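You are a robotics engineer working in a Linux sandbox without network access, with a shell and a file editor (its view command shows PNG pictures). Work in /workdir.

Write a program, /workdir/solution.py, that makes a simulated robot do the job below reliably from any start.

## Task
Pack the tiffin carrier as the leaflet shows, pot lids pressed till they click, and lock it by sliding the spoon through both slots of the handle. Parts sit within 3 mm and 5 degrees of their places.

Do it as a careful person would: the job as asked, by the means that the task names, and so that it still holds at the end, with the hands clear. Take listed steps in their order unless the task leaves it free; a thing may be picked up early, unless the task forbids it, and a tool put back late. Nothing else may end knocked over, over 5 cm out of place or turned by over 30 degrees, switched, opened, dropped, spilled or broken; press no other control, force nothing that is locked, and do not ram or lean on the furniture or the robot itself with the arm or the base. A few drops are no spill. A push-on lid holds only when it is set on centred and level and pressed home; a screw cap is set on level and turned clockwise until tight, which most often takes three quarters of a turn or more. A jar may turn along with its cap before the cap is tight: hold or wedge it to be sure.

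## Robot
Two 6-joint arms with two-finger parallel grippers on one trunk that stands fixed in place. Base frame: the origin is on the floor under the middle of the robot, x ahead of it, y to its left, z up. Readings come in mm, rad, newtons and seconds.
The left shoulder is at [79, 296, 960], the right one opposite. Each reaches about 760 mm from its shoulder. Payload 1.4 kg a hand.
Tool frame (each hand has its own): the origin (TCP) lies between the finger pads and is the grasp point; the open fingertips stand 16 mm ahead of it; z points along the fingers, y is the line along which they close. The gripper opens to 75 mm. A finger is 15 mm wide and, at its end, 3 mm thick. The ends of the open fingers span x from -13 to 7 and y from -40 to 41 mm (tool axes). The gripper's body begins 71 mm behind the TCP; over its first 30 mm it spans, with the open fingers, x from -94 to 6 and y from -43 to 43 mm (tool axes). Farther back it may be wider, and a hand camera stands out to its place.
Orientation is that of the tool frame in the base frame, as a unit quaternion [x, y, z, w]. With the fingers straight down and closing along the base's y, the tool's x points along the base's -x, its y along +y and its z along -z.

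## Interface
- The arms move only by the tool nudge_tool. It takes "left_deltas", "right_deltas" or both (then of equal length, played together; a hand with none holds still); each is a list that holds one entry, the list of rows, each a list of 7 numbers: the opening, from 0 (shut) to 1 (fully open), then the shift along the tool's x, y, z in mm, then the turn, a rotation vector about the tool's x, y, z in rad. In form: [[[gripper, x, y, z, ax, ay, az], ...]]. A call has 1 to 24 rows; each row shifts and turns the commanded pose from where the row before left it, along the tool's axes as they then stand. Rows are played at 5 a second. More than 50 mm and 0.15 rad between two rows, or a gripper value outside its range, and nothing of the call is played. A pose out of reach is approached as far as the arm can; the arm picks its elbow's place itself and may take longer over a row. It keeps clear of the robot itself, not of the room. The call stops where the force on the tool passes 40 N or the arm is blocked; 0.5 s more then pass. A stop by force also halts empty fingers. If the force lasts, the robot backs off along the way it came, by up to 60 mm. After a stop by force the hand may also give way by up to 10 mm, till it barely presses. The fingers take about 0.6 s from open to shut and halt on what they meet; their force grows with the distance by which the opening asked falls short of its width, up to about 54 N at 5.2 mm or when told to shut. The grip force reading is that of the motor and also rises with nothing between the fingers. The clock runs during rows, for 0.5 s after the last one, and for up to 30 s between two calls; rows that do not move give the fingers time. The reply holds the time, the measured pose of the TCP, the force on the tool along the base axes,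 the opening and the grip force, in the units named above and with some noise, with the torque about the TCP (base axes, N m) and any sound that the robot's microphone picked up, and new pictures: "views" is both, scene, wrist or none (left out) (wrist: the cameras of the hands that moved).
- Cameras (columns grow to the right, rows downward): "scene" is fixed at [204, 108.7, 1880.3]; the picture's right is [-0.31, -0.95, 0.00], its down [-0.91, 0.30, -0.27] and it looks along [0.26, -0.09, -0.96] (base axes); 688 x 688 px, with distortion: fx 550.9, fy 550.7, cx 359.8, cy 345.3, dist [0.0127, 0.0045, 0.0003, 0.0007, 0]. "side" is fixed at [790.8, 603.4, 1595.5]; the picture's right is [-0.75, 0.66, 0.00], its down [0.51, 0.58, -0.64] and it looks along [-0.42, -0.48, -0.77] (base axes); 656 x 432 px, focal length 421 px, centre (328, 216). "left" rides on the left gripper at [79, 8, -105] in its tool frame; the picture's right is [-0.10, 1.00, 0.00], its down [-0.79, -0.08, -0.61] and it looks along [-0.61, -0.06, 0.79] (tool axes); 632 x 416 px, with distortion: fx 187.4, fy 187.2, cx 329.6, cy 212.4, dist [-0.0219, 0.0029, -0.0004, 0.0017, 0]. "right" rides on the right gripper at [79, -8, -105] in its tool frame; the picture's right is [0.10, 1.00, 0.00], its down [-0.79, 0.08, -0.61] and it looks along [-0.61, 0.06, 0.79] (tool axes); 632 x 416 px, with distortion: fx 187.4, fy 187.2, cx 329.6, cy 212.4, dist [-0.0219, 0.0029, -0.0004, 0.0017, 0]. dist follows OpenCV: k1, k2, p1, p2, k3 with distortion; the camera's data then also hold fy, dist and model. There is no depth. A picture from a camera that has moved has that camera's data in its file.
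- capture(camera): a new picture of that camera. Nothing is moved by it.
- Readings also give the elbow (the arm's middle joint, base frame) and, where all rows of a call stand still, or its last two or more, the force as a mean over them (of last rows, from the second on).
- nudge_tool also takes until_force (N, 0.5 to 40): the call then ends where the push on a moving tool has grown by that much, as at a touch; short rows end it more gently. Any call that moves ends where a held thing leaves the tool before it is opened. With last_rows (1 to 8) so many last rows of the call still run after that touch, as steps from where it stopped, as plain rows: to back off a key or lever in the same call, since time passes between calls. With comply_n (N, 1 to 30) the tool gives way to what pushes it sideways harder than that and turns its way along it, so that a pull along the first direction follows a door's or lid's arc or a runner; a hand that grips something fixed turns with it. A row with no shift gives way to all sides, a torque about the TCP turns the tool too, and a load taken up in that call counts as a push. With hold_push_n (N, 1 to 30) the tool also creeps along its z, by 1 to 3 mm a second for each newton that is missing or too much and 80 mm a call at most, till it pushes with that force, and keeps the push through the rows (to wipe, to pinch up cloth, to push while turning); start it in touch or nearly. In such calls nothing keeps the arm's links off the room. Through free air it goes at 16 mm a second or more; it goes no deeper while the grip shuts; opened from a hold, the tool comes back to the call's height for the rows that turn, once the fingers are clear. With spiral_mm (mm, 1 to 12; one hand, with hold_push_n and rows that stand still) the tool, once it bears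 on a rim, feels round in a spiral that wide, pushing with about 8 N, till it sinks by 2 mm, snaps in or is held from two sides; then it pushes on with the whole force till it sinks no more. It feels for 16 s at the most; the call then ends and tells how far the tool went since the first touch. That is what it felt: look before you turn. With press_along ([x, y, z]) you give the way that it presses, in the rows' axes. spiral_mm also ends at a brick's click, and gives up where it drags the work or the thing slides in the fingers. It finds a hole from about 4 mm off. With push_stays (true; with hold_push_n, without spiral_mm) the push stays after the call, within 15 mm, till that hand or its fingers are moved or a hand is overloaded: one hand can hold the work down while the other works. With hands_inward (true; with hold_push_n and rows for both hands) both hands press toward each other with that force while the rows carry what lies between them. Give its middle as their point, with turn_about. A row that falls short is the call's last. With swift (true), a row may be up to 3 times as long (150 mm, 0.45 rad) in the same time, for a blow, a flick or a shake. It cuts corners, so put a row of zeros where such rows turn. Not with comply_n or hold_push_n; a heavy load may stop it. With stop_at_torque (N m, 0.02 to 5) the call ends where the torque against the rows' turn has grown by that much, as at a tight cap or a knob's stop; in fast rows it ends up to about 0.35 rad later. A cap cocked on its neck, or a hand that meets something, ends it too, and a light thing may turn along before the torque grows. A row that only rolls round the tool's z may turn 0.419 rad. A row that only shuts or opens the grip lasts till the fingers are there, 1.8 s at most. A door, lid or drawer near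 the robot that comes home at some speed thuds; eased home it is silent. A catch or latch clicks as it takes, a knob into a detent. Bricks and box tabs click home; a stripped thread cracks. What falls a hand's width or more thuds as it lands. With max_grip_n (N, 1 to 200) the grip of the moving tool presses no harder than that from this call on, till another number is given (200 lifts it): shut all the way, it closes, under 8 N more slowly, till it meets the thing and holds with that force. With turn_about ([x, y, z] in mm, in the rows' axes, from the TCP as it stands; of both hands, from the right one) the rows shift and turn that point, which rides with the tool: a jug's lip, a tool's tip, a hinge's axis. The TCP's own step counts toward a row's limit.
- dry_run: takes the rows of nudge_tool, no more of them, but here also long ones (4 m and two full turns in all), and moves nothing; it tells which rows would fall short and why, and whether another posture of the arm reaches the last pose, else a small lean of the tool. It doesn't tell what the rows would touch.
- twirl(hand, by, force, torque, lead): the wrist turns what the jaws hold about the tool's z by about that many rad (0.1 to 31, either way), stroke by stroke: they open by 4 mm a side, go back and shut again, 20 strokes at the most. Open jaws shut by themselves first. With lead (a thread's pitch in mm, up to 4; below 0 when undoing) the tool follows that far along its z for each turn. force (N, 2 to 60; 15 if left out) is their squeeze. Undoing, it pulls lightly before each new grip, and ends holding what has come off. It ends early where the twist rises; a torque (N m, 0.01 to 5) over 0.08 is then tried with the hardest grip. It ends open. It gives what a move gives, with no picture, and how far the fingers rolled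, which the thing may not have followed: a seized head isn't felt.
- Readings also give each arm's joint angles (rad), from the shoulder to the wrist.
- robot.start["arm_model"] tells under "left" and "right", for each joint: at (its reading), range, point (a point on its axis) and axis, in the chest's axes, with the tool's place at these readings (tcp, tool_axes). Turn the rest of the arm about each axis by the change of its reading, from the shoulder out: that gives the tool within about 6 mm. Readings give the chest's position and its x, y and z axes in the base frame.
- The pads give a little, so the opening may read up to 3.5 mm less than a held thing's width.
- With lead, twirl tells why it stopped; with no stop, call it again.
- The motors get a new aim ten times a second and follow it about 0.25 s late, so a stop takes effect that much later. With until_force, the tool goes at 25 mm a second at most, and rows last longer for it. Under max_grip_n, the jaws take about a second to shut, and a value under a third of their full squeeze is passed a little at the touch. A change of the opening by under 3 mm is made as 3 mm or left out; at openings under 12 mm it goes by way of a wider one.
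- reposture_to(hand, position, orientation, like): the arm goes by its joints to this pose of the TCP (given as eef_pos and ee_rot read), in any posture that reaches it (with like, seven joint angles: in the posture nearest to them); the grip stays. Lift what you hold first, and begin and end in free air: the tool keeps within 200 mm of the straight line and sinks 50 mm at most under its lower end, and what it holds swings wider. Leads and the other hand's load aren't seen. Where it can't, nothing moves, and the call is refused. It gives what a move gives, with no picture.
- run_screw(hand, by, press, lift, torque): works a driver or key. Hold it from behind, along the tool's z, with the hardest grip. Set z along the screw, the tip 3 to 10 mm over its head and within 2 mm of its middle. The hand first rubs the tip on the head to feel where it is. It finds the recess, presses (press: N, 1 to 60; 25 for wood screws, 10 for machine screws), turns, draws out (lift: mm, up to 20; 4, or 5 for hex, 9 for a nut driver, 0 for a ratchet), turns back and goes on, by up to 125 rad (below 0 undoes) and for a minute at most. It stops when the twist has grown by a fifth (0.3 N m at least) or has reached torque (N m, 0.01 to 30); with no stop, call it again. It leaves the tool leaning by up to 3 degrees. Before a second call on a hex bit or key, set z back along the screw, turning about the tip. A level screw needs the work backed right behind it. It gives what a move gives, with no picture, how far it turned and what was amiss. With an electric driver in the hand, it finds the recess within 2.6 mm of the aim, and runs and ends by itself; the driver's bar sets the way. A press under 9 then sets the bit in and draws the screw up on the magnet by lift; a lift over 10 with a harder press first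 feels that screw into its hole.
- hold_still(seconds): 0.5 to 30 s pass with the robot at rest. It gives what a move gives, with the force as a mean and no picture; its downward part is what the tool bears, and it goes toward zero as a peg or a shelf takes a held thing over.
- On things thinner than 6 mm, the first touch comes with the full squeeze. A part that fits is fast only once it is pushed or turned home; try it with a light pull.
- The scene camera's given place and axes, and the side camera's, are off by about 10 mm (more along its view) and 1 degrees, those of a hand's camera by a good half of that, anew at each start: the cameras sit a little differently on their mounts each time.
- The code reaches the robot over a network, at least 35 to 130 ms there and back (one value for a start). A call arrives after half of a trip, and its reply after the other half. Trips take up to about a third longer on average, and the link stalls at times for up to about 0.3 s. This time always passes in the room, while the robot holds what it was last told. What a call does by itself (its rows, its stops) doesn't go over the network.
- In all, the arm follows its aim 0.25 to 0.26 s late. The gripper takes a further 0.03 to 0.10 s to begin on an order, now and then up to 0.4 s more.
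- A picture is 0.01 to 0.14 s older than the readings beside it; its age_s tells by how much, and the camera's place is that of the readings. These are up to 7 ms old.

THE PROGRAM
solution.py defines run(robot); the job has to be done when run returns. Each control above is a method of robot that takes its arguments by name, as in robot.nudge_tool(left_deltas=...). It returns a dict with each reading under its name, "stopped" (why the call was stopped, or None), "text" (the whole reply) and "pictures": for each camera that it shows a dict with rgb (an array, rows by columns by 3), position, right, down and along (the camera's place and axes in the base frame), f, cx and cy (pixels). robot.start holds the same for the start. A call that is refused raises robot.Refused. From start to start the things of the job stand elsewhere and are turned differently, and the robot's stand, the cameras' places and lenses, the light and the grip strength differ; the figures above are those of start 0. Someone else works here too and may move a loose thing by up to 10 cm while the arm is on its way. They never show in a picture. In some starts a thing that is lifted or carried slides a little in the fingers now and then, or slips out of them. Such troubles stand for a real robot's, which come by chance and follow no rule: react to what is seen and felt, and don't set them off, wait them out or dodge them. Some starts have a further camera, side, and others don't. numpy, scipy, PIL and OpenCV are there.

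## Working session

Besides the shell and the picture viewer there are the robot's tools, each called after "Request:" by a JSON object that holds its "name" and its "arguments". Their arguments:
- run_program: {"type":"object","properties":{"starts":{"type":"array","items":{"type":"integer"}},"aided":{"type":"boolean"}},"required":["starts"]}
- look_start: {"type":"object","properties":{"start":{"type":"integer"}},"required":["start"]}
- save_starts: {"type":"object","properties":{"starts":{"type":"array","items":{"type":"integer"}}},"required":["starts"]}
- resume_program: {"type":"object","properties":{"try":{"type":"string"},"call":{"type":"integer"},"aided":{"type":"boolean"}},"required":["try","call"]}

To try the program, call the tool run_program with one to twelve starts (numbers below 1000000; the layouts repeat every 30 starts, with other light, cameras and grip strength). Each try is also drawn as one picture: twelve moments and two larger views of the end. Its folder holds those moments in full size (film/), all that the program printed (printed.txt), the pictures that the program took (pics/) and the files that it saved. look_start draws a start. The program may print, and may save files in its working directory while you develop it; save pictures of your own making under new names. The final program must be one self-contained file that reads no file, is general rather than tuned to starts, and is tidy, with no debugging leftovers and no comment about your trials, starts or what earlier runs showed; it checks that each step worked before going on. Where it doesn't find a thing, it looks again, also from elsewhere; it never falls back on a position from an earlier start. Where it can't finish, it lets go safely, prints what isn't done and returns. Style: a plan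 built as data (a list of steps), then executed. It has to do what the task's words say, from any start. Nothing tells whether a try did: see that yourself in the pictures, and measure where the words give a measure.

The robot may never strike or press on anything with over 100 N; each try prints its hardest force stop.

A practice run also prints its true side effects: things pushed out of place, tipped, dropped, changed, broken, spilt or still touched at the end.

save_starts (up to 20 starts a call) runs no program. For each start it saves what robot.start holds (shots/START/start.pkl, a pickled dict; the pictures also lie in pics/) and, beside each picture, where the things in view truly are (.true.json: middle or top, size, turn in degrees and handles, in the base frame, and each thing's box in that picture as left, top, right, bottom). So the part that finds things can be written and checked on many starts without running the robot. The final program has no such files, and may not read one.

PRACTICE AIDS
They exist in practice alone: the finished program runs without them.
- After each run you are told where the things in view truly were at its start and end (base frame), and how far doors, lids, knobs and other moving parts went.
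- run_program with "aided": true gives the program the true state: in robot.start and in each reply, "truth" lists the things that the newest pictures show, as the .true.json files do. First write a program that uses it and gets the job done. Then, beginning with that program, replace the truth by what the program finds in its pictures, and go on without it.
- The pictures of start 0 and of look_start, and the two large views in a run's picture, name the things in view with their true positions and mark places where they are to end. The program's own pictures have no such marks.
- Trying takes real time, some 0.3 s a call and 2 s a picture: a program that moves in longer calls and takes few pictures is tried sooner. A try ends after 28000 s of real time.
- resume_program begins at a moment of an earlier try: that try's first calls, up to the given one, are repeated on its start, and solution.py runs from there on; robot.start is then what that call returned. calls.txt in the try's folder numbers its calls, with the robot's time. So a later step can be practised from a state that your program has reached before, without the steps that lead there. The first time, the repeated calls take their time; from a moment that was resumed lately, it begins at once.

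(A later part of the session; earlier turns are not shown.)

```bash
cd /workdir; cat src/s7*.py
```

```text
# ---------------------------------------------------------------- the arms

class Setback(Exception):
    """A step did not go as planned. `lost` are the things that are not where they were taken to be."""

    def __init__(self, reason, lost=()):
        super().__init__(reason)
        self.lost = list(lost)


class Arm:
    """Moves one hand to true poses, making up for the arm's known errors and for its friction."""

    WIDEST, NEAR = 75.0, 3.5
    PLAY = doubt(0.6, 0.6, 0.15, 0.15)
    MOUNT = np.r_[3.3, 3.3, 8, np.radians([0.37] * 3)]

    def __init__(self, robot, belief, side):
        start = robot.start
        self.robot, self.belief, self.side, self.sign = robot, belief, side, 1 if side == "left" else -1
        self.linkage = Linkage(start["arm_model"][side], np.array(start["chest position"]))
        self.command, self.bias = self.reading_in(start), np.zeros(6)
        self.flange = Flange(belief, self.linkage, self.command)
        self.hand = Node(belief, self.flange, np.eye(4), self.PLAY)
        mount = inverse(self.command) @ Picture(start["pictures"][side]).pose
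        self.camera = Node(belief, self.hand, mount, self.MOUNT)
        self.fingers = Body(belief, "fingers", None, self.hand)
        self.gap, self.opening = start[side + "_finger_gap"], self.WIDEST
        self.force, self.squeeze, self.load, self.sounds, self.passed = np.zeros(3), 0.0, None, [], []

    @property
    def pose(self):
        return self.hand.pose

    def reading_in(self, reply):
        return pose(reply[self.side + "_eef_pos"], Rotation.from_quat(reply[self.side + "_ee_rot"]).as_matrix())

    def read(self, reply):
        reading = self.reading_in(reply)
        distance, angle = apart(self.flange.reading, reading)
        keep = np.exp(-distance / 150 - angle / 30)
        self.hand.local = from_vector(keep * to_vector(self.hand.local))
        self.belief.loosen(self.hand, np.diag(self.PLAY) * np.sqrt(1 - keep ** 2), keep)
        self.flange.read(reading)
        self.gap, self.squeeze = reply[self.side + "_finger_gap"], reply[self.side + "_finger_force"]
        self.force = np.array(reply[self.side + "_wrist_force"], float)
        if reply.get("heard"):
            self.sounds.append(str(reply["heard"]))

    def room(self, targets):
        """How many degrees true poses of the tool leave to the arm's limits."""
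        return self.linkage.room(targets @ inverse(self.flange.offset(self.linkage.error_modes(targets))))

    def aim(self, target):
        """The command that brings the tool to a true pose."""
        reading = self.flange.reading_for(target @ inverse(self.hand.local))
        return moved(reading, self.bias[:3]) @ from_vector(np.r_[0, 0, 0, self.bias[3:]])

    def miss(self, target):
        """What the tool lacks to a true pose: a shift in the world's axes and a turn in its own."""
        return np.r_[target[:3, 3] - self.pose[:3, 3], to_vector(inverse(self.pose) @ target)[3:]]

    def play(self, commands, **options):
        """Runs through commanded poses. A stop by the robot is a setback."""
        for first in range(0, len(commands), 24):
            poses = [self.command, *commands[first:first + 24]]
            rows = [[self.opening / self.WIDEST, *to_vector(inverse(a) @ b).tolist()] for a, b in zip(poses, poses[1:])]
            reply = self.robot.nudge_tool(**{self.side + "_deltas": [rows]}, **options)
            self.command = poses[-1]
            self.read(reply)
            short = [key for key in reply if "out of reach" in key]
            if reply["stopped"] or short:
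                self.command = self.flange.reading
                raise Setback(f"the {self.side} arm was stopped: {reply['stopped'] or short[0]}")

    def slide(self, command):
        self.play(between(self.command, command, 14, 4))

    def go(self, corners):
        """Moves through free air along straight lines, with a rest at each corner."""
        commands, start, step = [], self.pose, 32 if self.load else 45
        for corner in corners:
            for target in between(start, corner, step, step / 5.6):
                previous = commands[-1] if commands else self.command
                commands += list(between(previous, self.aim(target), 49, 8.4))
            commands, start = commands + commands[-1:], corner
        self.passed += corners
        self.play(commands[:-1])
        self.bias += 0.5 * self.miss(corners[-1])

    def error(self, target, way=0 * Z):
        """How far the fingers and their load are from a pose; a miss along the way counts half."""
        points = np.r_[ring(25, 0), carry(self.load.local, self.load.shape.points[::8])] if self.load else ring(25, 0)
        misses = carry(target, points) - carry(self.pose, points)
        return np.sqrt(np.mean(dot(misses, misses) - 0.75 * (misses @ way) ** 2))

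    def is_blocked(self, way):
        return (self.command - self.flange.reading)[:3, 3] @ way > 4 and -self.force @ way > 7

    def creep(self, target, tolerance, leg=50, give=np.inf):
        """Moves straight to a pose and corrects what friction leaves. Tells whether it got there.

        It eases off where the force rises, or where something holds the hand back by more than `give`.
        """
        way = unit(self.miss(target)[:3]) * (np.linalg.norm(self.miss(target)[:3]) > 3)
        points, bias = list(between(self.pose, target, leg, 20)), self.bias.copy()
        self.passed.append(target)
        for k, point in enumerate(points + [target] * 3):
            self.slide(self.aim(point))
            if self.is_blocked(way) or np.linalg.norm((self.bias - bias + self.miss(point))[:3]) > give:
                error, self.bias = self.error(target), bias
                self.slide(self.aim(self.pose))
                return error < self.NEAR
            self.bias += 0.7 * self.miss(point)
            if k >= len(points) - 1 and self.error(target, way) < tolerance:
                return True
        return self.error(target) < self.NEAR

    def press_down(self):
        """Presses straight down, harder each time till something clicks, and eases off. Tells whether it clicked."""
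        def clicked():
            return any(word in sound for sound in self.sounds for word in ("snap", "click"))

        start = self.command
        for force in range(0, 36, 5):
            if clicked() or self.force[2] > 28:
                break
            self.slide(self.linkage.exerting(moved(start, -5 * Z), -force * Z))
        self.slide(start)
        return clicked()

    def open_to(self, gap):
        self.opening = float(min(gap, self.WIDEST))
        self.play([self.command], max_grip_n=200)

    def grip(self, opening, force):
        """Shuts the fingers on a thing, as far as an opening or a force. A call that ends early is made again."""
        self.opening = opening
        try:
            self.play([self.command] * 2, max_grip_n=force)
        except Setback:
            self.play([self.command] * 2)

    def holds(self, width):
        return self.squeeze > 1 and self.gap > 0.5 and abs(self.gap - width + 1) < 4

    def hulls(self):
        """The convex pieces of the gripper that its camera sees."""
        pieces = [cuts[k:k + 2].reshape(-1, 3) for cuts in finger_cuts(self.gap) for k in range(len(cuts) - 1)]
        return [carry(self.pose, corners) for corners in pieces + [PALM, MOTOR]]

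    def viewpoint(self, place, farthest):
        """A pose above all things from which the camera sees a place on the table."""
        way = (place - self.linkage.base)[:2]
        distance = np.clip(np.linalg.norm(way) - 80, 220, farthest)
        heading = np.degrees(np.arctan2(way[1], way[0]))
        return pose((*(self.linkage.base[:2] + distance * unit(way)), TABLE_HEIGHT + 250)) @ pointing(heading, distance / 10 - 20)

    def parking(self):
        return self.viewpoint(self.linkage.base + [80, 200 * self.sign, 0], 220)


# ---------------------------------------------------------------- the table and what stands on it

TABLE_HEIGHT = 759.0
WITHIN_REACH = (200, -660), (780, 660)

# The things, in the order in which they are sought, and how many there are of each.
THINGS = [("leaflet", leaflet_shape(), 1), ("pot lid", pot_lid_shape(), 3), ("spoon", spoon_shape(), 1),
          ("carrier lid", lid_shape(), 1), ("red tin", tin_shape("red"), 1), ("green tin", tin_shape("green"), 1),
          ("yellow tin", tin_shape("yellow"), 1), ("frame", frame_shape(), 1),
          ("pot", pot_shape(), 3), ("white laddoo", laddoo_shape("white"), 2), ("roll", roll_shape(), 3),
          ("orange laddoo", laddoo_shape("orange"), 2), ("handle", handle_shape(), 1), ("divider", divider_shape(), 1)]


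class World:
    """All that the program knows of the things, the hands and the cameras."""

    def __init__(self, robot):
        self.robot, self.belief = robot, Belief()
        self.arms = [Arm(robot, self.belief, side) for side in ("left", "right")]
        self.bodies = [Body(self.belief, name, shape) for name, shape, count in THINGS for _ in range(count)]
        self.scene = Node(self.belief, None, Picture(robot.start["pictures"]["scene"]).pose,
                          np.r_[10, 10, 20, np.radians([1, 1, 1])])

    def __getitem__(self, name):
        return next(body for body in self.bodies if body.name == name)

    def solids(self, without=None):
        return [solid for body in self.bodies if not body.rides_on(without) for solid in body.solids()]

    def fit(self, body):
        """How well the last picture showed a body, with what rides on it, where it is taken to be."""
        riders = [other for other in self.bodies if other.rides_on(body)]
        return sum(other.seen * other.support for other in riders) / max(sum(other.seen for other in riders), 40)

    def take_picture(self, arm=None):
        name = arm.side if arm else "scene"
        picture = Picture(self.robot.capture(camera=name)["pictures"][name])
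        picture.pose = (arm.camera if arm else self.scene).pose
        picture.block_out(arm.hulls() if arm else [])
        return picture

    def sight(self, picture, arm=None):
        """Corrects all estimates by a picture of an arm's camera, or of the scene camera."""
        if arm is None:
            return Sighting(self.belief, picture, self.scene, self.bodies).run([self.bodies])
        arm.fingers.shape = gripper_shape(arm.gap, arm.sign)
        standing = [body for body in self.bodies if body is not arm.load]
        return Sighting(self.belief, picture, arm.camera, self.bodies, arm.fingers).run([[arm.fingers], standing])

    def look(self, arm):
        picture = self.take_picture(arm)
        self.sight(picture, arm)
        return picture

    def locate(self, sought, pictures):
        """Puts things where the pictures show them best on the table, clear of all the others."""
        search = Search(pictures, *WITHIN_REACH, TABLE_HEIGHT)
        known = [body for body in self.bodies if body not in sought and body.parent is None]

        def is_free(places):
            solids = [solid for other in self.bodies if any(map(other.rides_on, known)) for solid in other.solids()]
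            raised = places + 10 * Z
            free = np.any([p.shows(raised) & ~hidden_by(solids, p.pose[:3, 3], raised) for p in pictures], axis=0)
            for other in known:
                local = carry(inverse(other.pose), places)
                free &= np.hypot(local[:, 0], local[:, 1]) > other.shape.radius + body.shape.radius
                free &= (local[:, 0] < 100) | (other.name != "leaflet")
            return free

        for body in sorted(sought, key=self.bodies.index):
            frame = search.best(body.shape, is_free)
            if frame is None:
                raise Setback(f"the {body.name} is nowhere to be seen", sought)
            body.settle(None, frame, doubt(4, 0.3, 0.3, 4) if tilt_of(frame) < 1 else doubt(4, 4, 6, 0))
            known.append(body)

    def tell_tins_apart(self, tins, pictures):
        """The tins differ in the colour of their bands."""
        solids = self.solids()

        def votes(colour, tin):
            spots = carry(tin.pose, TIN_BAND)
            return sum(picture.likeness(colour, picture.project(spots))
                       @ (picture.shows(spots) & ~hidden_by(solids, picture.pose[:3, 3], spots)) for picture in pictures)

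        order = max(permutations(tins), key=lambda order: sum(votes(a.name.split()[0], b) for a, b in zip(tins, order)))
        for tin, frame in zip(tins, [tin.pose for tin in order]):
            tin.local = frame

    def find_heading(self, body, pictures):
        """Turns a nearly round body to where its lugs, rings or straps show best."""
        def fit(frame, picture):
            eye = carry(inverse(frame), picture.pose[:3, 3])
            points, spans = body.shape.outline(eye)
            shown = picture.shows(carry(frame, points)) & ~hidden_by(body.shape.solids, eye, points)
            pixels, ahead = (picture.project(carry(frame, p[shown])) for p in (points, points + spans))
            tangents = ahead - pixels
            return picture.edge_score(pixels, tangents[:, ::-1] * [1, -1], 1) @ np.minimum(np.linalg.norm(tangents, axis=1), 4)

        turns = headings(3, 360 / len(body.shape.turns))
        best = max(turns, key=lambda way: sum(fit(body.pose @ way, picture) for picture in pictures))
        if abs(yaw_of(best)) > 4:
            body.settle(body.parent, body.pose @ best, doubt(2, 0.3, 0.3, 2))
        return abs(yaw_of(best))

    def glance(self, arm, place, farthest):
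        """A parked hand goes out to look at a place, and comes back."""
        arm.go([arm.viewpoint(place, farthest)])
        picture = self.look(arm)
        arm.go([arm.parking()])
        return picture

    def survey(self, sought):
        """With the arms parked, finds things in the scene's picture and has the hands' cameras bear that out."""
        pictures, doubtful = [self.take_picture()], sought
        laden = {body.parent for body in self.bodies}
        for farthest in (300, 470, 400, 470, 350) if sought else ():
            for body in laden.intersection(doubtful):
                body.loosen(doubt(15, 0.3, 0.3, 8))
            self.locate([body for body in doubtful if body not in laden], pictures)
            self.sight(pictures[0])
            for arm in self.arms:
                own = [body.pose[:3, 3] for body in doubtful if arm.sign * body.pose[1, 3] >= 0]
                if own:
                    pictures.append(self.glance(arm, np.mean(own, 0) if farthest == 300 else own[0], farthest))
                    doubtful = [body for body in doubtful if not body.shows_well()]
            if not doubtful:
                break
        self.tell_tins_apart([body for body in sought if body.name.endswith("tin")], pictures)
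        for body in sought:
            if body.name.endswith(("tin", "frame")) and body not in laden:
                self.find_heading(body, pictures)
```

```bash
cd /workdir; cat src/s8*.py; cat src/s6*.py
```

```text
# ---------------------------------------------------------------- planning

AMPLE = 25.0


def clearance(arm, tools, gap, solids, load=None):
    """For a stack of the tool's poses, how far the arm and its load stay from solids and from the table."""
    own = gripper_balls(gap) if load is None else np.r_[gripper_balls(gap), load]
    wrist = arm.linkage.balls(tools)
    points = np.concatenate([carry(tools, own[:, :3]), wrist[..., :3]], 1).reshape(-1, 3).astype(np.float32)
    radii = np.tile(np.r_[own[:, 3], wrist[0, :, 3]], len(tools)).astype(np.float32)
    x, y, z = np.ascontiguousarray(points.T)
    least = np.minimum(2 * (z - radii - TABLE_HEIGHT) + 2, AMPLE)
    lowest = (z - radii).min()
    for solid in solids:
        centre, half = solid.bounds
        if centre[2] + half[2] + AMPLE < lowest:
            continue
        near = np.flatnonzero(np.abs(y - np.float32(centre[1])) - radii < half[1] + AMPLE)
        for column, k in (z, 2), (x, 0):
            near = near[np.abs(column[near] - centre[k]) - radii[near] < half[k] + AMPLE]
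        if len(near):
            least[near] = np.minimum(least[near], solid.distance(points[near]) - radii[near])
    return least.reshape(len(tools), -1).min(1)


def drawn_back(tools, distance):
    """The tool, moved up as steeply as it can while its pads slide along what lies between them."""
    across = tools[..., :3, 1]
    return moved(tools, distance * unit(Z - across * across[..., 2:]))


def strain(arm, paths, gap, solids, wanted):
    """How near each path, a row of the tool's poses, comes to the arm's limits, to obstacles and to a level view."""
    flat = paths.reshape((-1,) + paths.shape[-3:])
    room = np.full(len(flat), -1.0)
    likely = np.flatnonzero(arm.linkage.room(flat[:, 0]) > -25)
    room[likely] = arm.room(flat[likely]).min(1)
    cost, reached = np.full(len(flat), np.inf), np.flatnonzero(room > 1.5)
    if len(reached):
        clear = clearance(arm, flat[reached].reshape(-1, 4, 4), gap, solids).reshape(len(reached), -1).min(1)
        slope = flat[reached, 0, 2, :3] @ unit(arm.camera.local[:3, 3])
        cost[reached] = 10 * np.exp(-room[reached] / 4) + 10 * np.exp(-np.maximum(clear, -4) / wanted) + 4 * np.exp(-10 * slope)
    return cost.reshape(paths.shape[:-3])


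def waypoints(arm, goal, count):
    """Poses through which a way may lead, and which of them the hand has passed before.

    The others lie beside each end, on arcs about the shoulder, and at random between the ends.
    """
    start, shoulder = arm.pose, pose(arm.linkage.base)
    random, nodes = np.random.default_rng(count), [start, goal]
    for frame in arm.passed[:-40:-1]:
        if all(sum(apart(frame, node)) > 8 for node in nodes):
            nodes.append(frame)
    known = len(nodes)
    sweep = np.diff([np.degrees(np.arctan2(*(end - shoulder)[1::-1, 3])) for end in (start, goal)])[0]
    for (end, sign), part in product(((start, 1), (goal, -1)), (1 / 3, 2 / 3, 1)):
        nodes.append(shoulder @ turn(Z, sign * part * sweep) @ inverse(shoulder) @ end)
    for end in start, goal:
        backward = unit(-end[:3, 2] * [1, 1, 0] + 0.3 * end[:3, 0] * [1, 1, 0])
        nodes += [moved(end, way * far + Z * up)
                  for way, far in ((X, 0), *product((-X, backward), (50, 110, 180))) for up in (0, 40, 100)][1:]
    for end in [start, goal] * count:
        place = start[:3, 3] + random.random() * (goal - start)[:3, 3] + random.uniform((-180, -60, 0), (20, 60, 130))
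        axes = turn(Z, random.uniform(-100, 100)) @ end if arm.load else pointing(*random.uniform((-60, 10), (60, 40)))
        nodes.append(pose(place, axes[:3, :3]))
        step = random.random() * random.uniform((-170, -80, -10, -50), (20, 80, 90, 50))
        nodes.append(pose(end[:3, 3] + step[:3], (turn(Z, step[3]) @ end)[:3, :3]))
    return np.array(nodes), np.arange(len(nodes)) < known


def cheapest_legs(costs):
    """The cost and the legs of the cheapest path from node 0 to node 1."""
    total, previous = dijkstra(costs, indices=0, return_predecessors=True)
    legs = [(previous[1], 1)]
    while legs[0][0] > 0:
        legs.insert(0, (previous[legs[0][0]], legs[0][0]))
    return total[1], legs


def route(arm, goal, solids):
    """The corners of a clear way to a goal, each with the least clearance on the way to it. A load stays level.

    Legs are checked only as the cheapest path comes to use them; those that pass where one was blocked are tried later.
    """
    load = arm.load and np.concatenate([solid.placed(arm.load.local).balls() for solid in arm.load.shape.solids])
    for count in 25, 60, 100:
        nodes, known = waypoints(arm, goal, count)
        clear = clearance(arm, nodes, arm.gap, solids, load)
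        least = min(4, clear[0] - 1, clear[1] - 1)
        room = arm.room(nodes)
        nodes, tightest = nodes[known | (clear > least + 3) & (room > 3)], min(0.5, room[0] - 0.5)
        spans = nodes[None, :, :3, 3] - nodes[:, None, :3, 3]
        cosine = (np.einsum("aij,bij->ab", nodes[:, :3, :3], nodes[:, :3, :3]) - 1) / 2
        costs = np.linalg.norm(spans, axis=-1) + 60 * np.arccos(np.clip(cosine, -1, 1)) + 50
        suspect, margins, best, lowest = np.zeros_like(costs), np.full_like(costs, np.nan), None, np.inf
        for turn_number in range(8 * count):
            total, legs = cheapest_legs(costs + suspect * np.isnan(margins))
            if total >= 0.97 * lowest or best and turn_number > 80:
                break
            for a, b in [leg for leg in legs[::-1] if np.isnan(margins[leg])]:
                steps = between(nodes[a], nodes[b], 12, 4)
                room = arm.room(steps)
                clear = clearance(arm, steps, arm.gap, solids, load) if room.min() > tightest else room - 99
                margins[a, b] = clear.min()
                costs[a, b] += 150 * np.exp(-clear / 5).sum() if clear.min() > least else np.inf
                if clear.min() < 12:
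                    spot = steps[clear.argmin(), :3, 3] - nodes[:, None, :3, 3]
                    along = np.clip(dot(spot, spans) / (dot(spans, spans) + 1), 0, 1)
                    suspect += 40 * (np.linalg.norm(along[..., None] * spans - spot, axis=-1) < 35)
                if clear.min() <= least:
                    break
            if sum(costs[leg] for leg in legs) < lowest:
                best, lowest = [(nodes[b], margins[a, b]) for a, b in legs], sum(costs[leg] for leg in legs)
        if best:
            return best
    raise Setback(f"the {arm.side} arm finds no clear way")


# ---------------------------------------------------------------- finding things on the table

class Search:
    """Scores a shape at every place and heading on a patch of the table, in several pictures at once."""

    CELL, LEVEL, BORDER = 3.0, 4.0, 75
    TANGENTS = np.r_[[turn(Z, k * 180 / DIRECTIONS)[:3, 0] for k in range(DIRECTIONS)], [Z]]

    def __init__(self, pictures, low, high, height):
        margin = self.BORDER * self.CELL
        xs, ys = (np.arange(low[k] - margin, high[k] + margin, self.CELL) for k in (0, 1))
        self.cells = np.stack(np.meshgrid(xs, ys, [height], indexing="ij"), -1)[:, :, 0].astype(np.float32)
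        self.places = self.window(self.cells, (0, 0))
        self.pictures, self.found = pictures, {}

    def window(self, image, offset):
        i, j = self.BORDER + np.clip(np.round(np.asarray(offset[:2]) / self.CELL).astype(int), -self.BORDER, self.BORDER)
        return image[i:i + image.shape[0] - 2 * self.BORDER, j:j + image.shape[1] - 2 * self.BORDER]

    def view(self, picture, level):
        """The cells' pixels at a height, their slopes along x, y and z, and how well the picture shows them."""
        pixels, above = (picture.project(self.cells + np.float32((level * self.LEVEL + z) * Z)).astype(np.float32) for z in (0, 1))
        slopes = np.stack([*np.gradient(pixels, self.CELL, axis=(0, 1)), above - pixels], -1)
        area = np.abs(slopes[..., 0, 0] * slopes[..., 1, 1] - slopes[..., 0, 1] * slopes[..., 1, 0])
        return picture, pixels, slopes, picture.sample(picture.free, pixels) * np.minimum(4 * area, 1)

    def layer(self, views, sought):
        """How clearly a colour, or an edge along one of TANGENTS, shows over each cell in the views of one height."""
        total = count = 0
        for picture, pixels, slopes, shown in views:
            if sought in COLOURS:
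                value = picture.likeness(sought, pixels)
            else:
                tangents = sum(slopes[..., k] * float(part) for k, part in enumerate(self.TANGENTS[sought]) if part)
                value = picture.edge_score(pixels, tangents[..., ::-1] * np.float32([1, -1]), 1.5)
            total, count = total + value * shown, count + shown
        return (total / (count + 1)).astype(np.float32)

    def marks(self, shape):
        """What is to show of a shape, by level and by colour or tangent: in which rest, where, and with what weight."""
        eye, marks = np.array([1, 2, 3000.0]), defaultdict(lambda: defaultdict(list))
        points, spans = shape.outline(eye)
        shown = np.flatnonzero(~hidden_by(shape.solids, eye, points))
        shown = shown[evenly(np.where(shown < shape.plain, 0.3, 1), min(len(shown), 90))]
        for k, rest in enumerate(shape.rests):
            ways = np.abs(unit(spans[shown]) @ rest[:3, :3].T @ self.TANGENTS.T)
            own = [(point, way.argmax(), 1 / len(shown)) for point, way in zip(carry(rest, points[shown]), ways) if way.max() > 0.92]
            for spots, weight in (shape.spots, 0.5), (shape.around, -0.4):
                own += [(spot, shape.colour, weight / len(spots)) for spot in carry(rest, spots)]
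            for point, sought, weight in own:
                marks[round(point[2] / self.LEVEL)][sought].append((k, point, np.float32(weight)))
        return marks

    def scores(self, shape):
        """For each place, the best score among the poses in which the shape may rest, and which pose has it."""
        scores = np.zeros((len(shape.rests),) + self.places.shape[:2], np.float32)
        for level, by_kind in self.marks(shape).items():
            views = [self.view(picture, level) for picture in self.pictures]
            for sought, marks in by_kind.items():
                layer = self.layer(views, sought)
                for k, point, weight in marks:
                    scores[k] += weight * self.window(layer, point)
        return scores.max(0), scores.argmax(0)

    def best(self, shape, is_free):
        """The likeliest pose of a shape among the places that are free, or None."""
        if shape not in self.found:
            self.found[shape] = self.scores(shape)
        scores, which = self.found[shape]
        order = np.argsort(-scores, axis=None)[:5000]
        places = self.places.reshape(-1, 3)[order].astype(float)
        free = is_free(places)
        return moved(shape.rests[which.flat[order[free.argmax()]]], places[free.argmax()]) if free.any() else None
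```

```bash
cd /workdir; sed -n 1,235p src/s9*.py
```

```text
# ---------------------------------------------------------------- how each part is handled

@dataclass
class Handling:
    """The tool's poses on a part to choose from, and the part's width between the pads.

    The fingers shut as far as `shut` or `force` lets them, and the part may then lie `unsure` mm off. They are `spare`
    wider than the part as they come and `release` wider as they leave. Where they don't fit in beside it, they let
    it go from the least of the `drops` that gives them room. It sits right if it leans by less than `lean` degrees.
    """
    grips: np.ndarray
    width: float
    shut: float = 0.0
    force: float = 200.0
    unsure: float = 0.6
    spare: float = 12.0
    release: float = 4.0
    drops: tuple = (0,)
    lift: float = 55.0
    lean: float = 5.0


def grips(places, holds, rolls=(0,)):
    return np.array([place @ turn(X, roll) @ hold for place, hold, roll in product(places, holds, rolls)])


def both_ways(places):
    return [place @ way for place in places for way in HALF_TURNS]


ACROSS = turn(Z, 90)
TIN_RIMS = both_ways([way @ shift(0, 64, TIN_HEIGHT) for way in headings(10) if abs(way[1, 1]) < 0.9])
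TIN = Handling(grips(TIN_RIMS, [pinch(20, pitch) for pitch in range(10, 61, 10)]), 3, spare=20, release=12, lean=2.6)
LADDOO = Handling(grips([shift(z=17.3)], [nip(1.5, 12, pitch) for pitch in range(0, 51, 5)], (-5, 0, 5)),
                  37, shut=34, force=3, unsure=1.6, drops=(16, 20, 24, 29))
HANDLING = {
    "frame": Handling(grips(both_ways([shift(0, 69, STRAP_TOP - 11)]), [nip(-2, 3, pitch) for pitch in range(10, 61, 10)]),
                      2.8, spare=22, release=16, lift=12),
    "red tin": TIN, "green tin": TIN, "yellow tin": TIN, "orange laddoo": LADDOO, "white laddoo": LADDOO,
    "pot": Handling(grips([shift(z=35)], [pinch(10, pitch) for pitch in range(0, 56, 5)]),
                    40, shut=37, force=15, release=3, drops=(0, 4)),
    "pot lid": Handling(grips([shift(z=11)], [pinch(7, pitch) for pitch in range(0, 56, 5)]), 45.5, release=3),
    "divider": Handling(grips(both_ways([turn(Z, 45) @ shift(x, 0, 36) for x in (25, 35)]),
                              [pinch(16, pitch) for pitch in range(10, 51, 10)]), 2.6, spare=20, release=10),
    "roll": Handling(grips([shift(0, y, 10.3) @ ACROSS for y in (-12, 0, 12)], [nip(2.5, 13, pitch) for pitch in range(0, 51, 10)],
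                           range(-30, 31, 10)), 21, shut=18.6, spare=11, drops=(0, 4, 8, 12, 16)),
    "carrier lid": Handling(grips([shift(z=24)], [pinch(8, pitch) for pitch in range(10, 51, 5)]),
                            28.4, force=40, spare=16, release=10, lean=2.6),
    "handle": Handling(grips([shift(z=70.3) @ ACROSS], [nip(-2, 6, pitch) for pitch in range(0, 51, 10)], range(-75, 76, 15)),
                       17, release=10),
    "spoon": Handling(grips([shift(0, -88.2, 2.5) @ ACROSS], [nip(-2, 6, pitch) for pitch in range(20, 51, 5)]), 34, release=10),
}


# ---------------------------------------------------------------- the plan

@dataclass(eq=False)
class Step:
    """An action of the job on a part. Its place is given in the frame of its base, or in the world if it has none.

    The part comes by way of the `entry` offsets from that place, with a look at each. One that `clicks` is pressed home.
    """
    action: str
    name: str
    base: str = None
    place: np.ndarray = None
    entry: tuple = ()
    clicks: bool = False


def from_above(*heights):
    return tuple((0, 0, height) for height in heights + (0,))


def between_the_straps(height, *lower):
    return ((-80, 0, height),) + from_above(height, *lower)


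PLAN = [
    Step("draw_near", "frame", entry=from_above(12)),
    Step("pack", "red tin", "frame", shift(z=FRAME_FLOOR), between_the_straps(172, 150, 12)),
    Step("clear_away", "handle", entry=from_above(55, 12)),
    *[Step("pack", "pot", "red tin", pose(seat[:3, 3]), from_above(65, 22, 8)) for seat in SEATS[::-1]],
    *[Step("pack", "pot lid", "red tin", pose(seat[:3, 3] + 28 * Z), from_above(38, 22, 11), clicks=True) for seat in SEATS[::-1]],
    Step("lay_flat", "carrier lid", entry=from_above(55, 12)),
    Step("pack", "green tin", "frame", shift(z=FRAME_FLOOR + TIN_PITCH), between_the_straps(122, 100, 12)),
    Step("pack", "divider", "green tin", shift(z=TIN_FLOOR), from_above(65, 40, 12)),
    *[Step("pack", "orange laddoo", "green tin", shift(0, y, TIN_FLOOR), from_above(65, 35)) for y in (35, -35)],
    *[Step("pack", "white laddoo", "green tin", shift(x, 0, TIN_FLOOR), from_above(65, 35)) for x in (35, -35)],
    Step("pack", "yellow tin", "frame", shift(z=FRAME_FLOOR + 2 * TIN_PITCH), between_the_straps(72, 50, 12)),
    *[Step("pack", "roll", "yellow tin", shift(x, 0, TIN_FLOOR), from_above(65, 28)) for x in (-34, 0, 34)],
    Step("pack", "carrier lid", "yellow tin", shift(z=TIN_PITCH), between_the_straps(14)),
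    Step("pack", "handle", "frame", shift(z=169.5), from_above(60, 45, 28)),
    Step("pack", "spoon", "frame", shift(0, -16.3, 181.6), tuple((0, -y, 0) for y in (200, 184, 174, 160, 100, 50, 36, 20, 0))),
]


# ---------------------------------------------------------------- the job

@dataclass
class Way:
    """Which arm takes which part from where with what grip. The turns are those that leave the part as it is."""
    cost: float
    arm: Arm
    part: Body
    origin: np.ndarray
    grip: np.ndarray
    put_turn: np.ndarray
    drop: float


class Job:
    """Carries out the steps of the plan."""

    ATTEMPTS = 5
    HOVER = 55.0
    GIVE = 8.0
    EASY = 12.0
    WORTH_A_MOVE = 6.0

    def __init__(self, robot):
        self.world = World(robot)
        self.frame = self.world["frame"]
        self.lost, self.packed, self.homes, self.frame_home = list(self.world.bodies), [], {}, None
        self.way, self.trail = None, []
        self.random = np.random.default_rng(0)

    # -------- choosing

    def goal(self, step):
        """Where a step's part belongs. A base that is alike from both sides is taken as it faces the robot."""
        if step.base is None:
            return step.place
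        base = self.world[step.base]
        return min(base.pose @ base.shape.turns, key=lambda frame: abs(yaw_of(frame))) @ step.place

    def candidates(self, step):
        """The parts that a step may use; one that lies amiss in the carrier comes first."""
        parts = [body for body in self.world.bodies if body.name == step.name and body not in self.packed]
        return [part for part in parts if part.parent is not None] or parts

    def choose(self, step, whim=0.0):
        """The easiest way to do a step. With some whim, a way that is nearly as easy may be taken."""
        world, handling, parts, ways = self.world, HANDLING[step.name], self.candidates(step), []
        turns, goal = parts[0].shape.turns, self.goal(step)
        offsets = np.array(step.entry, float) @ goal[:3, :3].T
        offsets = np.concatenate([between(pose(b), pose(a), 35, 1)[:, :3, 3] for a, b in zip(offsets, offsets[1:])])
        for arm in world.arms:
            picks = []
            for part in parts:
                tools = part.pose @ turns[:, None] @ handling.grips
                paths = [tools, drawn_back(tools, 25), drawn_back(tools, self.HOVER), moved(tools, handling.lift * Z)]
                picks.append(strain(arm, np.stack(paths, 2), handling.width + handling.spare, world.solids(), 4))
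            for drop in handling.drops if np.isfinite(picks).any() else ():
                tools = goal @ turns[:, None] @ handling.grips
                low = moved(tools, (drop - 4 * step.clicks) * Z)
                paths = [low, drawn_back(low, 30)] + [moved(tools, np.maximum(offset, (-np.inf, -np.inf, drop))) for offset in offsets]
                puts = strain(arm, np.stack(paths, 2), handling.width + handling.release, world.solids(parts[0]), 2)
                puts += 0.5 * drop + whim * self.random.random(puts.shape[1])
                for part, pick in zip(parts, picks):
                    k = np.argmin(pick.min(0) + puts.min(0))
                    ways.append(Way(pick[:, k].min() + puts[:, k].min(), arm, part, part.pose @ turns[pick[:, k].argmin()],
                                    handling.grips[k], turns[puts[:, k].argmin()], drop))
        way = min(ways, key=lambda way: way.cost, default=None)
        if way is None or not np.isfinite(way.cost):
            raise Setback(f"the {step.name} is out of reach")
        return way

    def rehearse(self, step, place, limit=np.inf):
        """By how much the later steps would be harder than easy if a step left its part at a place. Gives up at a limit."""
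        world, packed = self.world, list(self.packed)
        before = [(body, body.parent, body.local) for body in world.bodies]
        spare_place, world[step.name].local, total = self.spare_place(), place, 0.0
        for later in PLAN[PLAN.index(step) + 1:]:
            if later.action == "clear_away":
                world[later.name].local = spare_place
            elif later.action == "pack" and total < limit:
                try:
                    way = self.choose(later)
                    part, cost = way.part, way.cost - 0.5 * way.drop
                except Setback:
                    part, cost = self.candidates(later)[0], 100.0
                total += max(0.0, cost - self.EASY)
                part.parent = world[later.base]
                part.local = inverse(part.parent.pose) @ self.goal(later)
                self.packed.append(part)
        for body, parent, local in before:
            body.parent, body.local = parent, local
        self.packed = packed
        return total

    def spare_place(self):
        """The place on the table that the first tin leaves free."""
        tin = self.world["red tin"]
        return pose(self.homes.get(tin, tin.pose)[:3, 3])

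    # -------- moving and looking

    def travel(self, arm, goal):
        """Moves by a clear way: briskly where there is room, else in corrected steps."""
        corners = []
        for corner, clear in route(arm, goal, self.world.solids(arm.load)) + [(None, 0)]:
            if clear > 10:
                corners.append(corner)
                continue
            if corners:
                arm.go(corners)
                corners = []
            if corner is not None and not arm.creep(corner, 3, leg=40 + 8 * max(clear, 0)):
                raise Setback(f"something is in the way of the {arm.side} hand")

    def park(self, arm):
        if apart(arm.pose, arm.parking())[0] > 60:
            self.travel(arm, arm.parking())

    def watch(self, arm, *bodies):
        """Looks closely at things, any of which may have shifted a little. What fits badly is sought more widely.

        Other things that have plainly left their places are noted as lost.
        """
        world, picture = self.world, self.world.take_picture(arm)

        def seek(things, factor):
            for body in things:
                body.may_have_moved(factor)
            if things:
                world.sight(picture, arm)

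        def worse_than(least, things):
            return [body for body in things if world.fit(body) < least]

        seek(bodies, 1)
        gone = [body for body in worse_than(0.2, bodies) if body.parent is None or body is arm.load and body.seen > 120]
        missing = [body for body in world.bodies if body.is_missing() and body not in (*bodies, *self.lost)]
        seek(worse_than(0.3, bodies) + missing, 3)
```

```bash
cd /workdir; sed -n 236,470p src/s9*.py
```

```text
        self.lost += [body for body in missing if body.is_missing()]
        for factor in 8, 2:
            seek(worse_than(0.3, gone), factor)
        for body in worse_than(0.25, gone):
            raise Setback(f"the {body.name} is not where it was", worse_than(0.25, gone))

    def around(self, step):
        """The things that a step's part goes into."""
        return [body for body in self.world.bodies if step.base and self.world[step.base].rides_on(body)]

    # -------- taking and putting

    def take(self, way, step):
        arm, part, handling = way.arm, way.part, HANDLING[step.name]
        leans = tilt_of(way.origin) > 3
        part.settle(part.parent, way.origin, doubt(2, 2, 2, 2) if leans or part.parent else doubt(2, 0.3, 0.3, 2))
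        self.travel(arm, drawn_back(part.pose @ way.grip, self.HOVER))
        arm.open_to(handling.width + handling.spare)
        self.watch(arm, part)
        if self.lost:
            raise Setback(f"the {self.lost[0].name} has been moved")
        self.trail = [drawn_back(part.pose @ way.grip, self.HOVER)]
        if apart(arm.pose, self.trail[0])[0] > 4:
            arm.creep(self.trail[0], 2.5)
            self.watch(arm, part)
        if not arm.creep(part.pose @ way.grip, 1.2, leg=30, give=self.GIVE):
            raise Setback(f"the fingers came down on the {part.name}", [part])
        arm.grip(handling.shut, handling.force)
        if not arm.holds(handling.width):
            raise Setback(f"the fingers missed the {part.name}", [part])
        if part.parent is None:
            self.homes[part], exits = part.pose, [handling.lift * Z]
        else:
            exits = np.array(step.entry[-2::-1]) @ self.goal(step)[:3, :3].T
        off_centre = (inverse(arm.pose) @ part.pose @ way.grip)[1, 3]
        part.settle(arm.hand, moved(part.pose, -off_centre * arm.pose[:3, 1]), doubt(handling.unsure, handling.unsure, 1, 1))
        arm.load, arm.sounds, arm.passed, self.trail = part, [], [], []
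        for target in [moved(arm.pose, offset) for offset in exits]:
            arm.creep(target, 6, leg=60)
        self.watch(arm, part)

    def holding_at(self, way, step, offset):
        """The tool's pose when it holds the part at an offset from its place.

        A push-on lid is aimed a little short, since the soft wrist yields forward when it bears on the rim.
        """
        if apart(way.part.local, inverse(way.grip))[1] > (5 if step.clicks else 12):
            raise Setback(f"the {step.name} has turned in the fingers")
        offset = np.maximum(offset, (-np.inf, -np.inf, way.drop))
        tool = self.goal(step) @ pose(offset) @ way.put_turn @ inverse(way.part.local)
        return moved(tool, step.clicks * tool[:3, 2] * [-1.3, -1.3, 0])

    def advance(self, way, step, start, end):
        """Brings the held part from one offset to the next. Where it catches, it tries again a little aside."""
        arm, is_last = way.arm, not any(end)
        across = (X, Y) if start[1] == end[1] else (X, Z)
        self.trail.append(arm.pose)
        for aside in [0 * X] + [size * axis for axis in across[::-1] for size in (1.5, -1.5)]:
            if aside.any():
                arm.creep(self.trail[-1], 3)
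                self.watch(arm, way.part, *self.around(step))
                arm.creep(self.holding_at(way, step, start + aside), 1.0)
            if arm.creep(self.holding_at(way, step, end + aside), 1.5 if is_last and not way.drop else 1.0, give=self.GIVE):
                if not is_last:
                    return self.watch(arm, way.part, *self.around(step))
                if not step.clicks or arm.press_down():
                    return None
        raise Setback(f"the {step.name} does not go in")

    def release(self, way, base):
        arm, part, handling = way.arm, way.part, HANDLING[way.part.name]
        if base is None or way.drop:
            floor = shift(z=TABLE_HEIGHT) if base is None else base.pose @ shift(z=TIN_FLOOR)
            above = inverse(floor) @ part.pose
            part.settle(base, floor @ shift(*above[:2, 3]) @ turn(Z, yaw_of(above)), doubt(2, 0.3, 0.3, 2))
        else:
            part.settle(base, part.pose, doubt(1.5, 1.5, 1.5, 1.5))
        arm.load, self.trail = None, []
        arm.open_to(max(handling.width, arm.gap + 1) + handling.release)
        arm.creep(drawn_back(arm.pose, 30), 6)

    def put(self, way, step):
        arm, part = way.arm, way.part
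        self.travel(arm, self.holding_at(way, step, step.entry[0]))
        part.may_have_moved(2)
        self.watch(arm, part, *self.around(step))
        if arm.error(self.holding_at(way, step, step.entry[0])) > 2.5:
            arm.creep(self.holding_at(way, step, step.entry[0]), 2)
        for start, end in zip(step.entry, step.entry[1:]):
            self.advance(way, step, start, end)
        self.release(way, step.base and self.world[step.base])
        self.watch(arm, part, *self.around(step))

    def move(self, step, whim):
        """Takes a part to its place and leaves it there."""
        self.way = way = self.choose(step, whim)
        for arm in self.world.arms:
            if arm is not way.arm:
                self.park(arm)
        self.take(way, step)
        self.put(way, step)

    def misfit(self, part, step):
        """How many mm a part is off its place, and by how many degrees it leans and is turned."""
        misses = [to_vector(inverse(self.goal(step) @ way) @ part.pose) * part.shape.shown for way in part.shape.turns]
        miss = min(misses, key=lambda miss: np.linalg.norm(miss[3:]))
        return np.linalg.norm(miss[:3] * [1, 1, 0.7]), np.degrees(np.hypot(*miss[3:5])), np.degrees(abs(miss[5]))

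    # -------- the actions

    def is_vacant(self, place, body):
        """Whether a tin could stand at a place if the body were away."""
        disc = carry(place, np.r_[ring(70, 8, 36), ring(35, 8)])
        return all(solid.distance(disc).min() > 12 for solid in self.world.solids(body))

    def move_if_easier(self, step, places, whim):
        """Moves a part to the best of some places if the later steps are then clearly easier."""
        part = self.world[step.name]
        best, least = None, self.rehearse(step, part.pose) - self.WORTH_A_MOVE
        for place in places:
            if least > (0 if best is None else 3) and self.is_vacant(place, part):
                total = self.rehearse(step, place, least)
                best, least = (place, total) if total < least else (best, least)
        if best is not None:
            self.move(replace(step, place=best), whim)

    def draw_near(self, step, whim):
        """Brings the empty frame better within reach, by less than 5 cm from where it was found."""
        home = min(self.frame_home @ HALF_TURNS, key=lambda frame: abs(yaw_of(frame)))
        shifts = [np.maximum(38 * turn(Z, angle)[:3, 0], (-35, -38, 0)) for angle in (180, 215, 145, 250, 110)]
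        self.move_if_easier(step, [moved(home, offset) @ turn(Z, -18) for offset in shifts], whim)

    def clear_away(self, step, whim):
        """Takes the handle from in front of the frame if it would hinder the hands there."""
        self.move_if_easier(step, [self.spare_place()], whim)

    def lay_flat(self, step, whim):
        """A lid that leans on a tin is laid down beside it, so that it doesn't fall when the tin is lifted."""
        lid = self.world[step.name]
        if tilt_of(lid.pose) > 5:
            downhill, below = unit(lid.pose[:3, 2] * [1, 1, 0]), pose((*lid.pose[:2, 3], TABLE_HEIGHT))
            places = [moved(below, far * turn(Z, angle)[:3, :3] @ downhill) for far in (35, 50) for angle in (0, 30, -30, 60, -60)]
            place = next((place for place in places if self.is_vacant(place, lid)), self.spare_place())
            self.move(replace(step, place=place), whim)

    def pack(self, step, whim):
        self.move(step, whim)
        distance, lean, twist = self.misfit(self.way.part, step)
        if (distance > 4 or lean > HANDLING[step.name].lean or twist > 5) and not (self.way.drop or step.clicks):
            raise Setback(f"the {step.name} is {distance:.1f} mm and {max(lean, twist):.1f} degrees off its place")
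        self.packed.append(self.way.part)

    # -------- after a setback

    def free_hand(self):
        """Takes the working hand back out the way it came, and puts back what it still holds."""
        way, trail, self.way, self.trail = self.way, self.trail, None, []
        if way is None:
            return
        arm, part, handling = way.arm, way.part, HANDLING[way.part.name]
        if arm.load and not arm.holds(handling.width):
            part.settle(None, shift(), np.zeros(6))
            arm.load = None
            self.lost.append(part)
        if not arm.load and arm.opening < handling.width:
            arm.open_to(handling.width + handling.release)
        for target in trail[::-1]:
            arm.creep(target, 3)
        if arm.load:
            self.way = way
            self.put_back(way)
            self.way = None

    def put_back(self, way):
        """Sets the held part down at its home: level if the arm can, else with the hand as it took it."""
        arm, part, lift = way.arm, way.part, HANDLING[way.part.name].lift * Z
        tools = self.homes[part] @ part.shape.turns @ np.array([inverse(part.local), way.grip])[:, None]
        costs = strain(arm, np.stack([tools, moved(tools, lift)], 2), arm.gap + 8, self.world.solids(part), 4) + [[0], [3]]
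        tool = tools.reshape(-1, 4, 4)[costs.argmin()]
        self.travel(arm, moved(tool, lift))
        arm.creep(tool, 2, leg=15, give=self.GIVE)
        self.release(replace(way, drop=0), None)
        self.lost.append(part)

    def find_lost(self):
        for arm in self.world.arms:
            self.park(arm)
        self.world.survey([body for body in self.world.bodies if body in self.lost and body.parent is None])
        self.lost = []
        if self.frame_home is None:
            self.frame_home = self.frame.pose

    def do(self, step):
        """Does one step, and begins it anew after a setback."""
        for attempt in range(self.ATTEMPTS):
            try:
                self.free_hand()
                if self.lost:
                    self.find_lost()
                getattr(self, step.action)(step, whim=2.0 * attempt)
                self.way = None
                return True
            except Setback as setback:
                print(f"{step.name}: {setback}")
                self.lost += setback.lost
        return False

    def set_down(self):
        """Lowers what a hand could not put back till it rests on something, and lets go of it."""
        for arm in self.world.arms:
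            if arm.load:
                arm.creep(moved(arm.pose, (TABLE_HEIGHT - arm.load.pose[2, 3]) * Z), 2, leg=15, give=self.GIVE)
                arm.load = None
                arm.open_to(arm.gap + 12)
                arm.creep(drawn_back(arm.pose, 30), 6)

    def finish(self):
        """Lets go of whatever is held and takes the hands away."""
        for action in self.free_hand, self.set_down, *[partial(self.park, arm) for arm in self.world.arms]:
            try:
                action()
            except Setback as setback:
                print(setback)


def run(robot):
    job, steps = Job(robot), list(PLAN)
    while steps and job.do(steps[0]):
        steps.pop(0)
    job.finish()
    left = [step.name for step in steps if step.action == "pack"]
    print("Not done: " + ", ".join(left) if left else "The carrier is packed and locked.")
```

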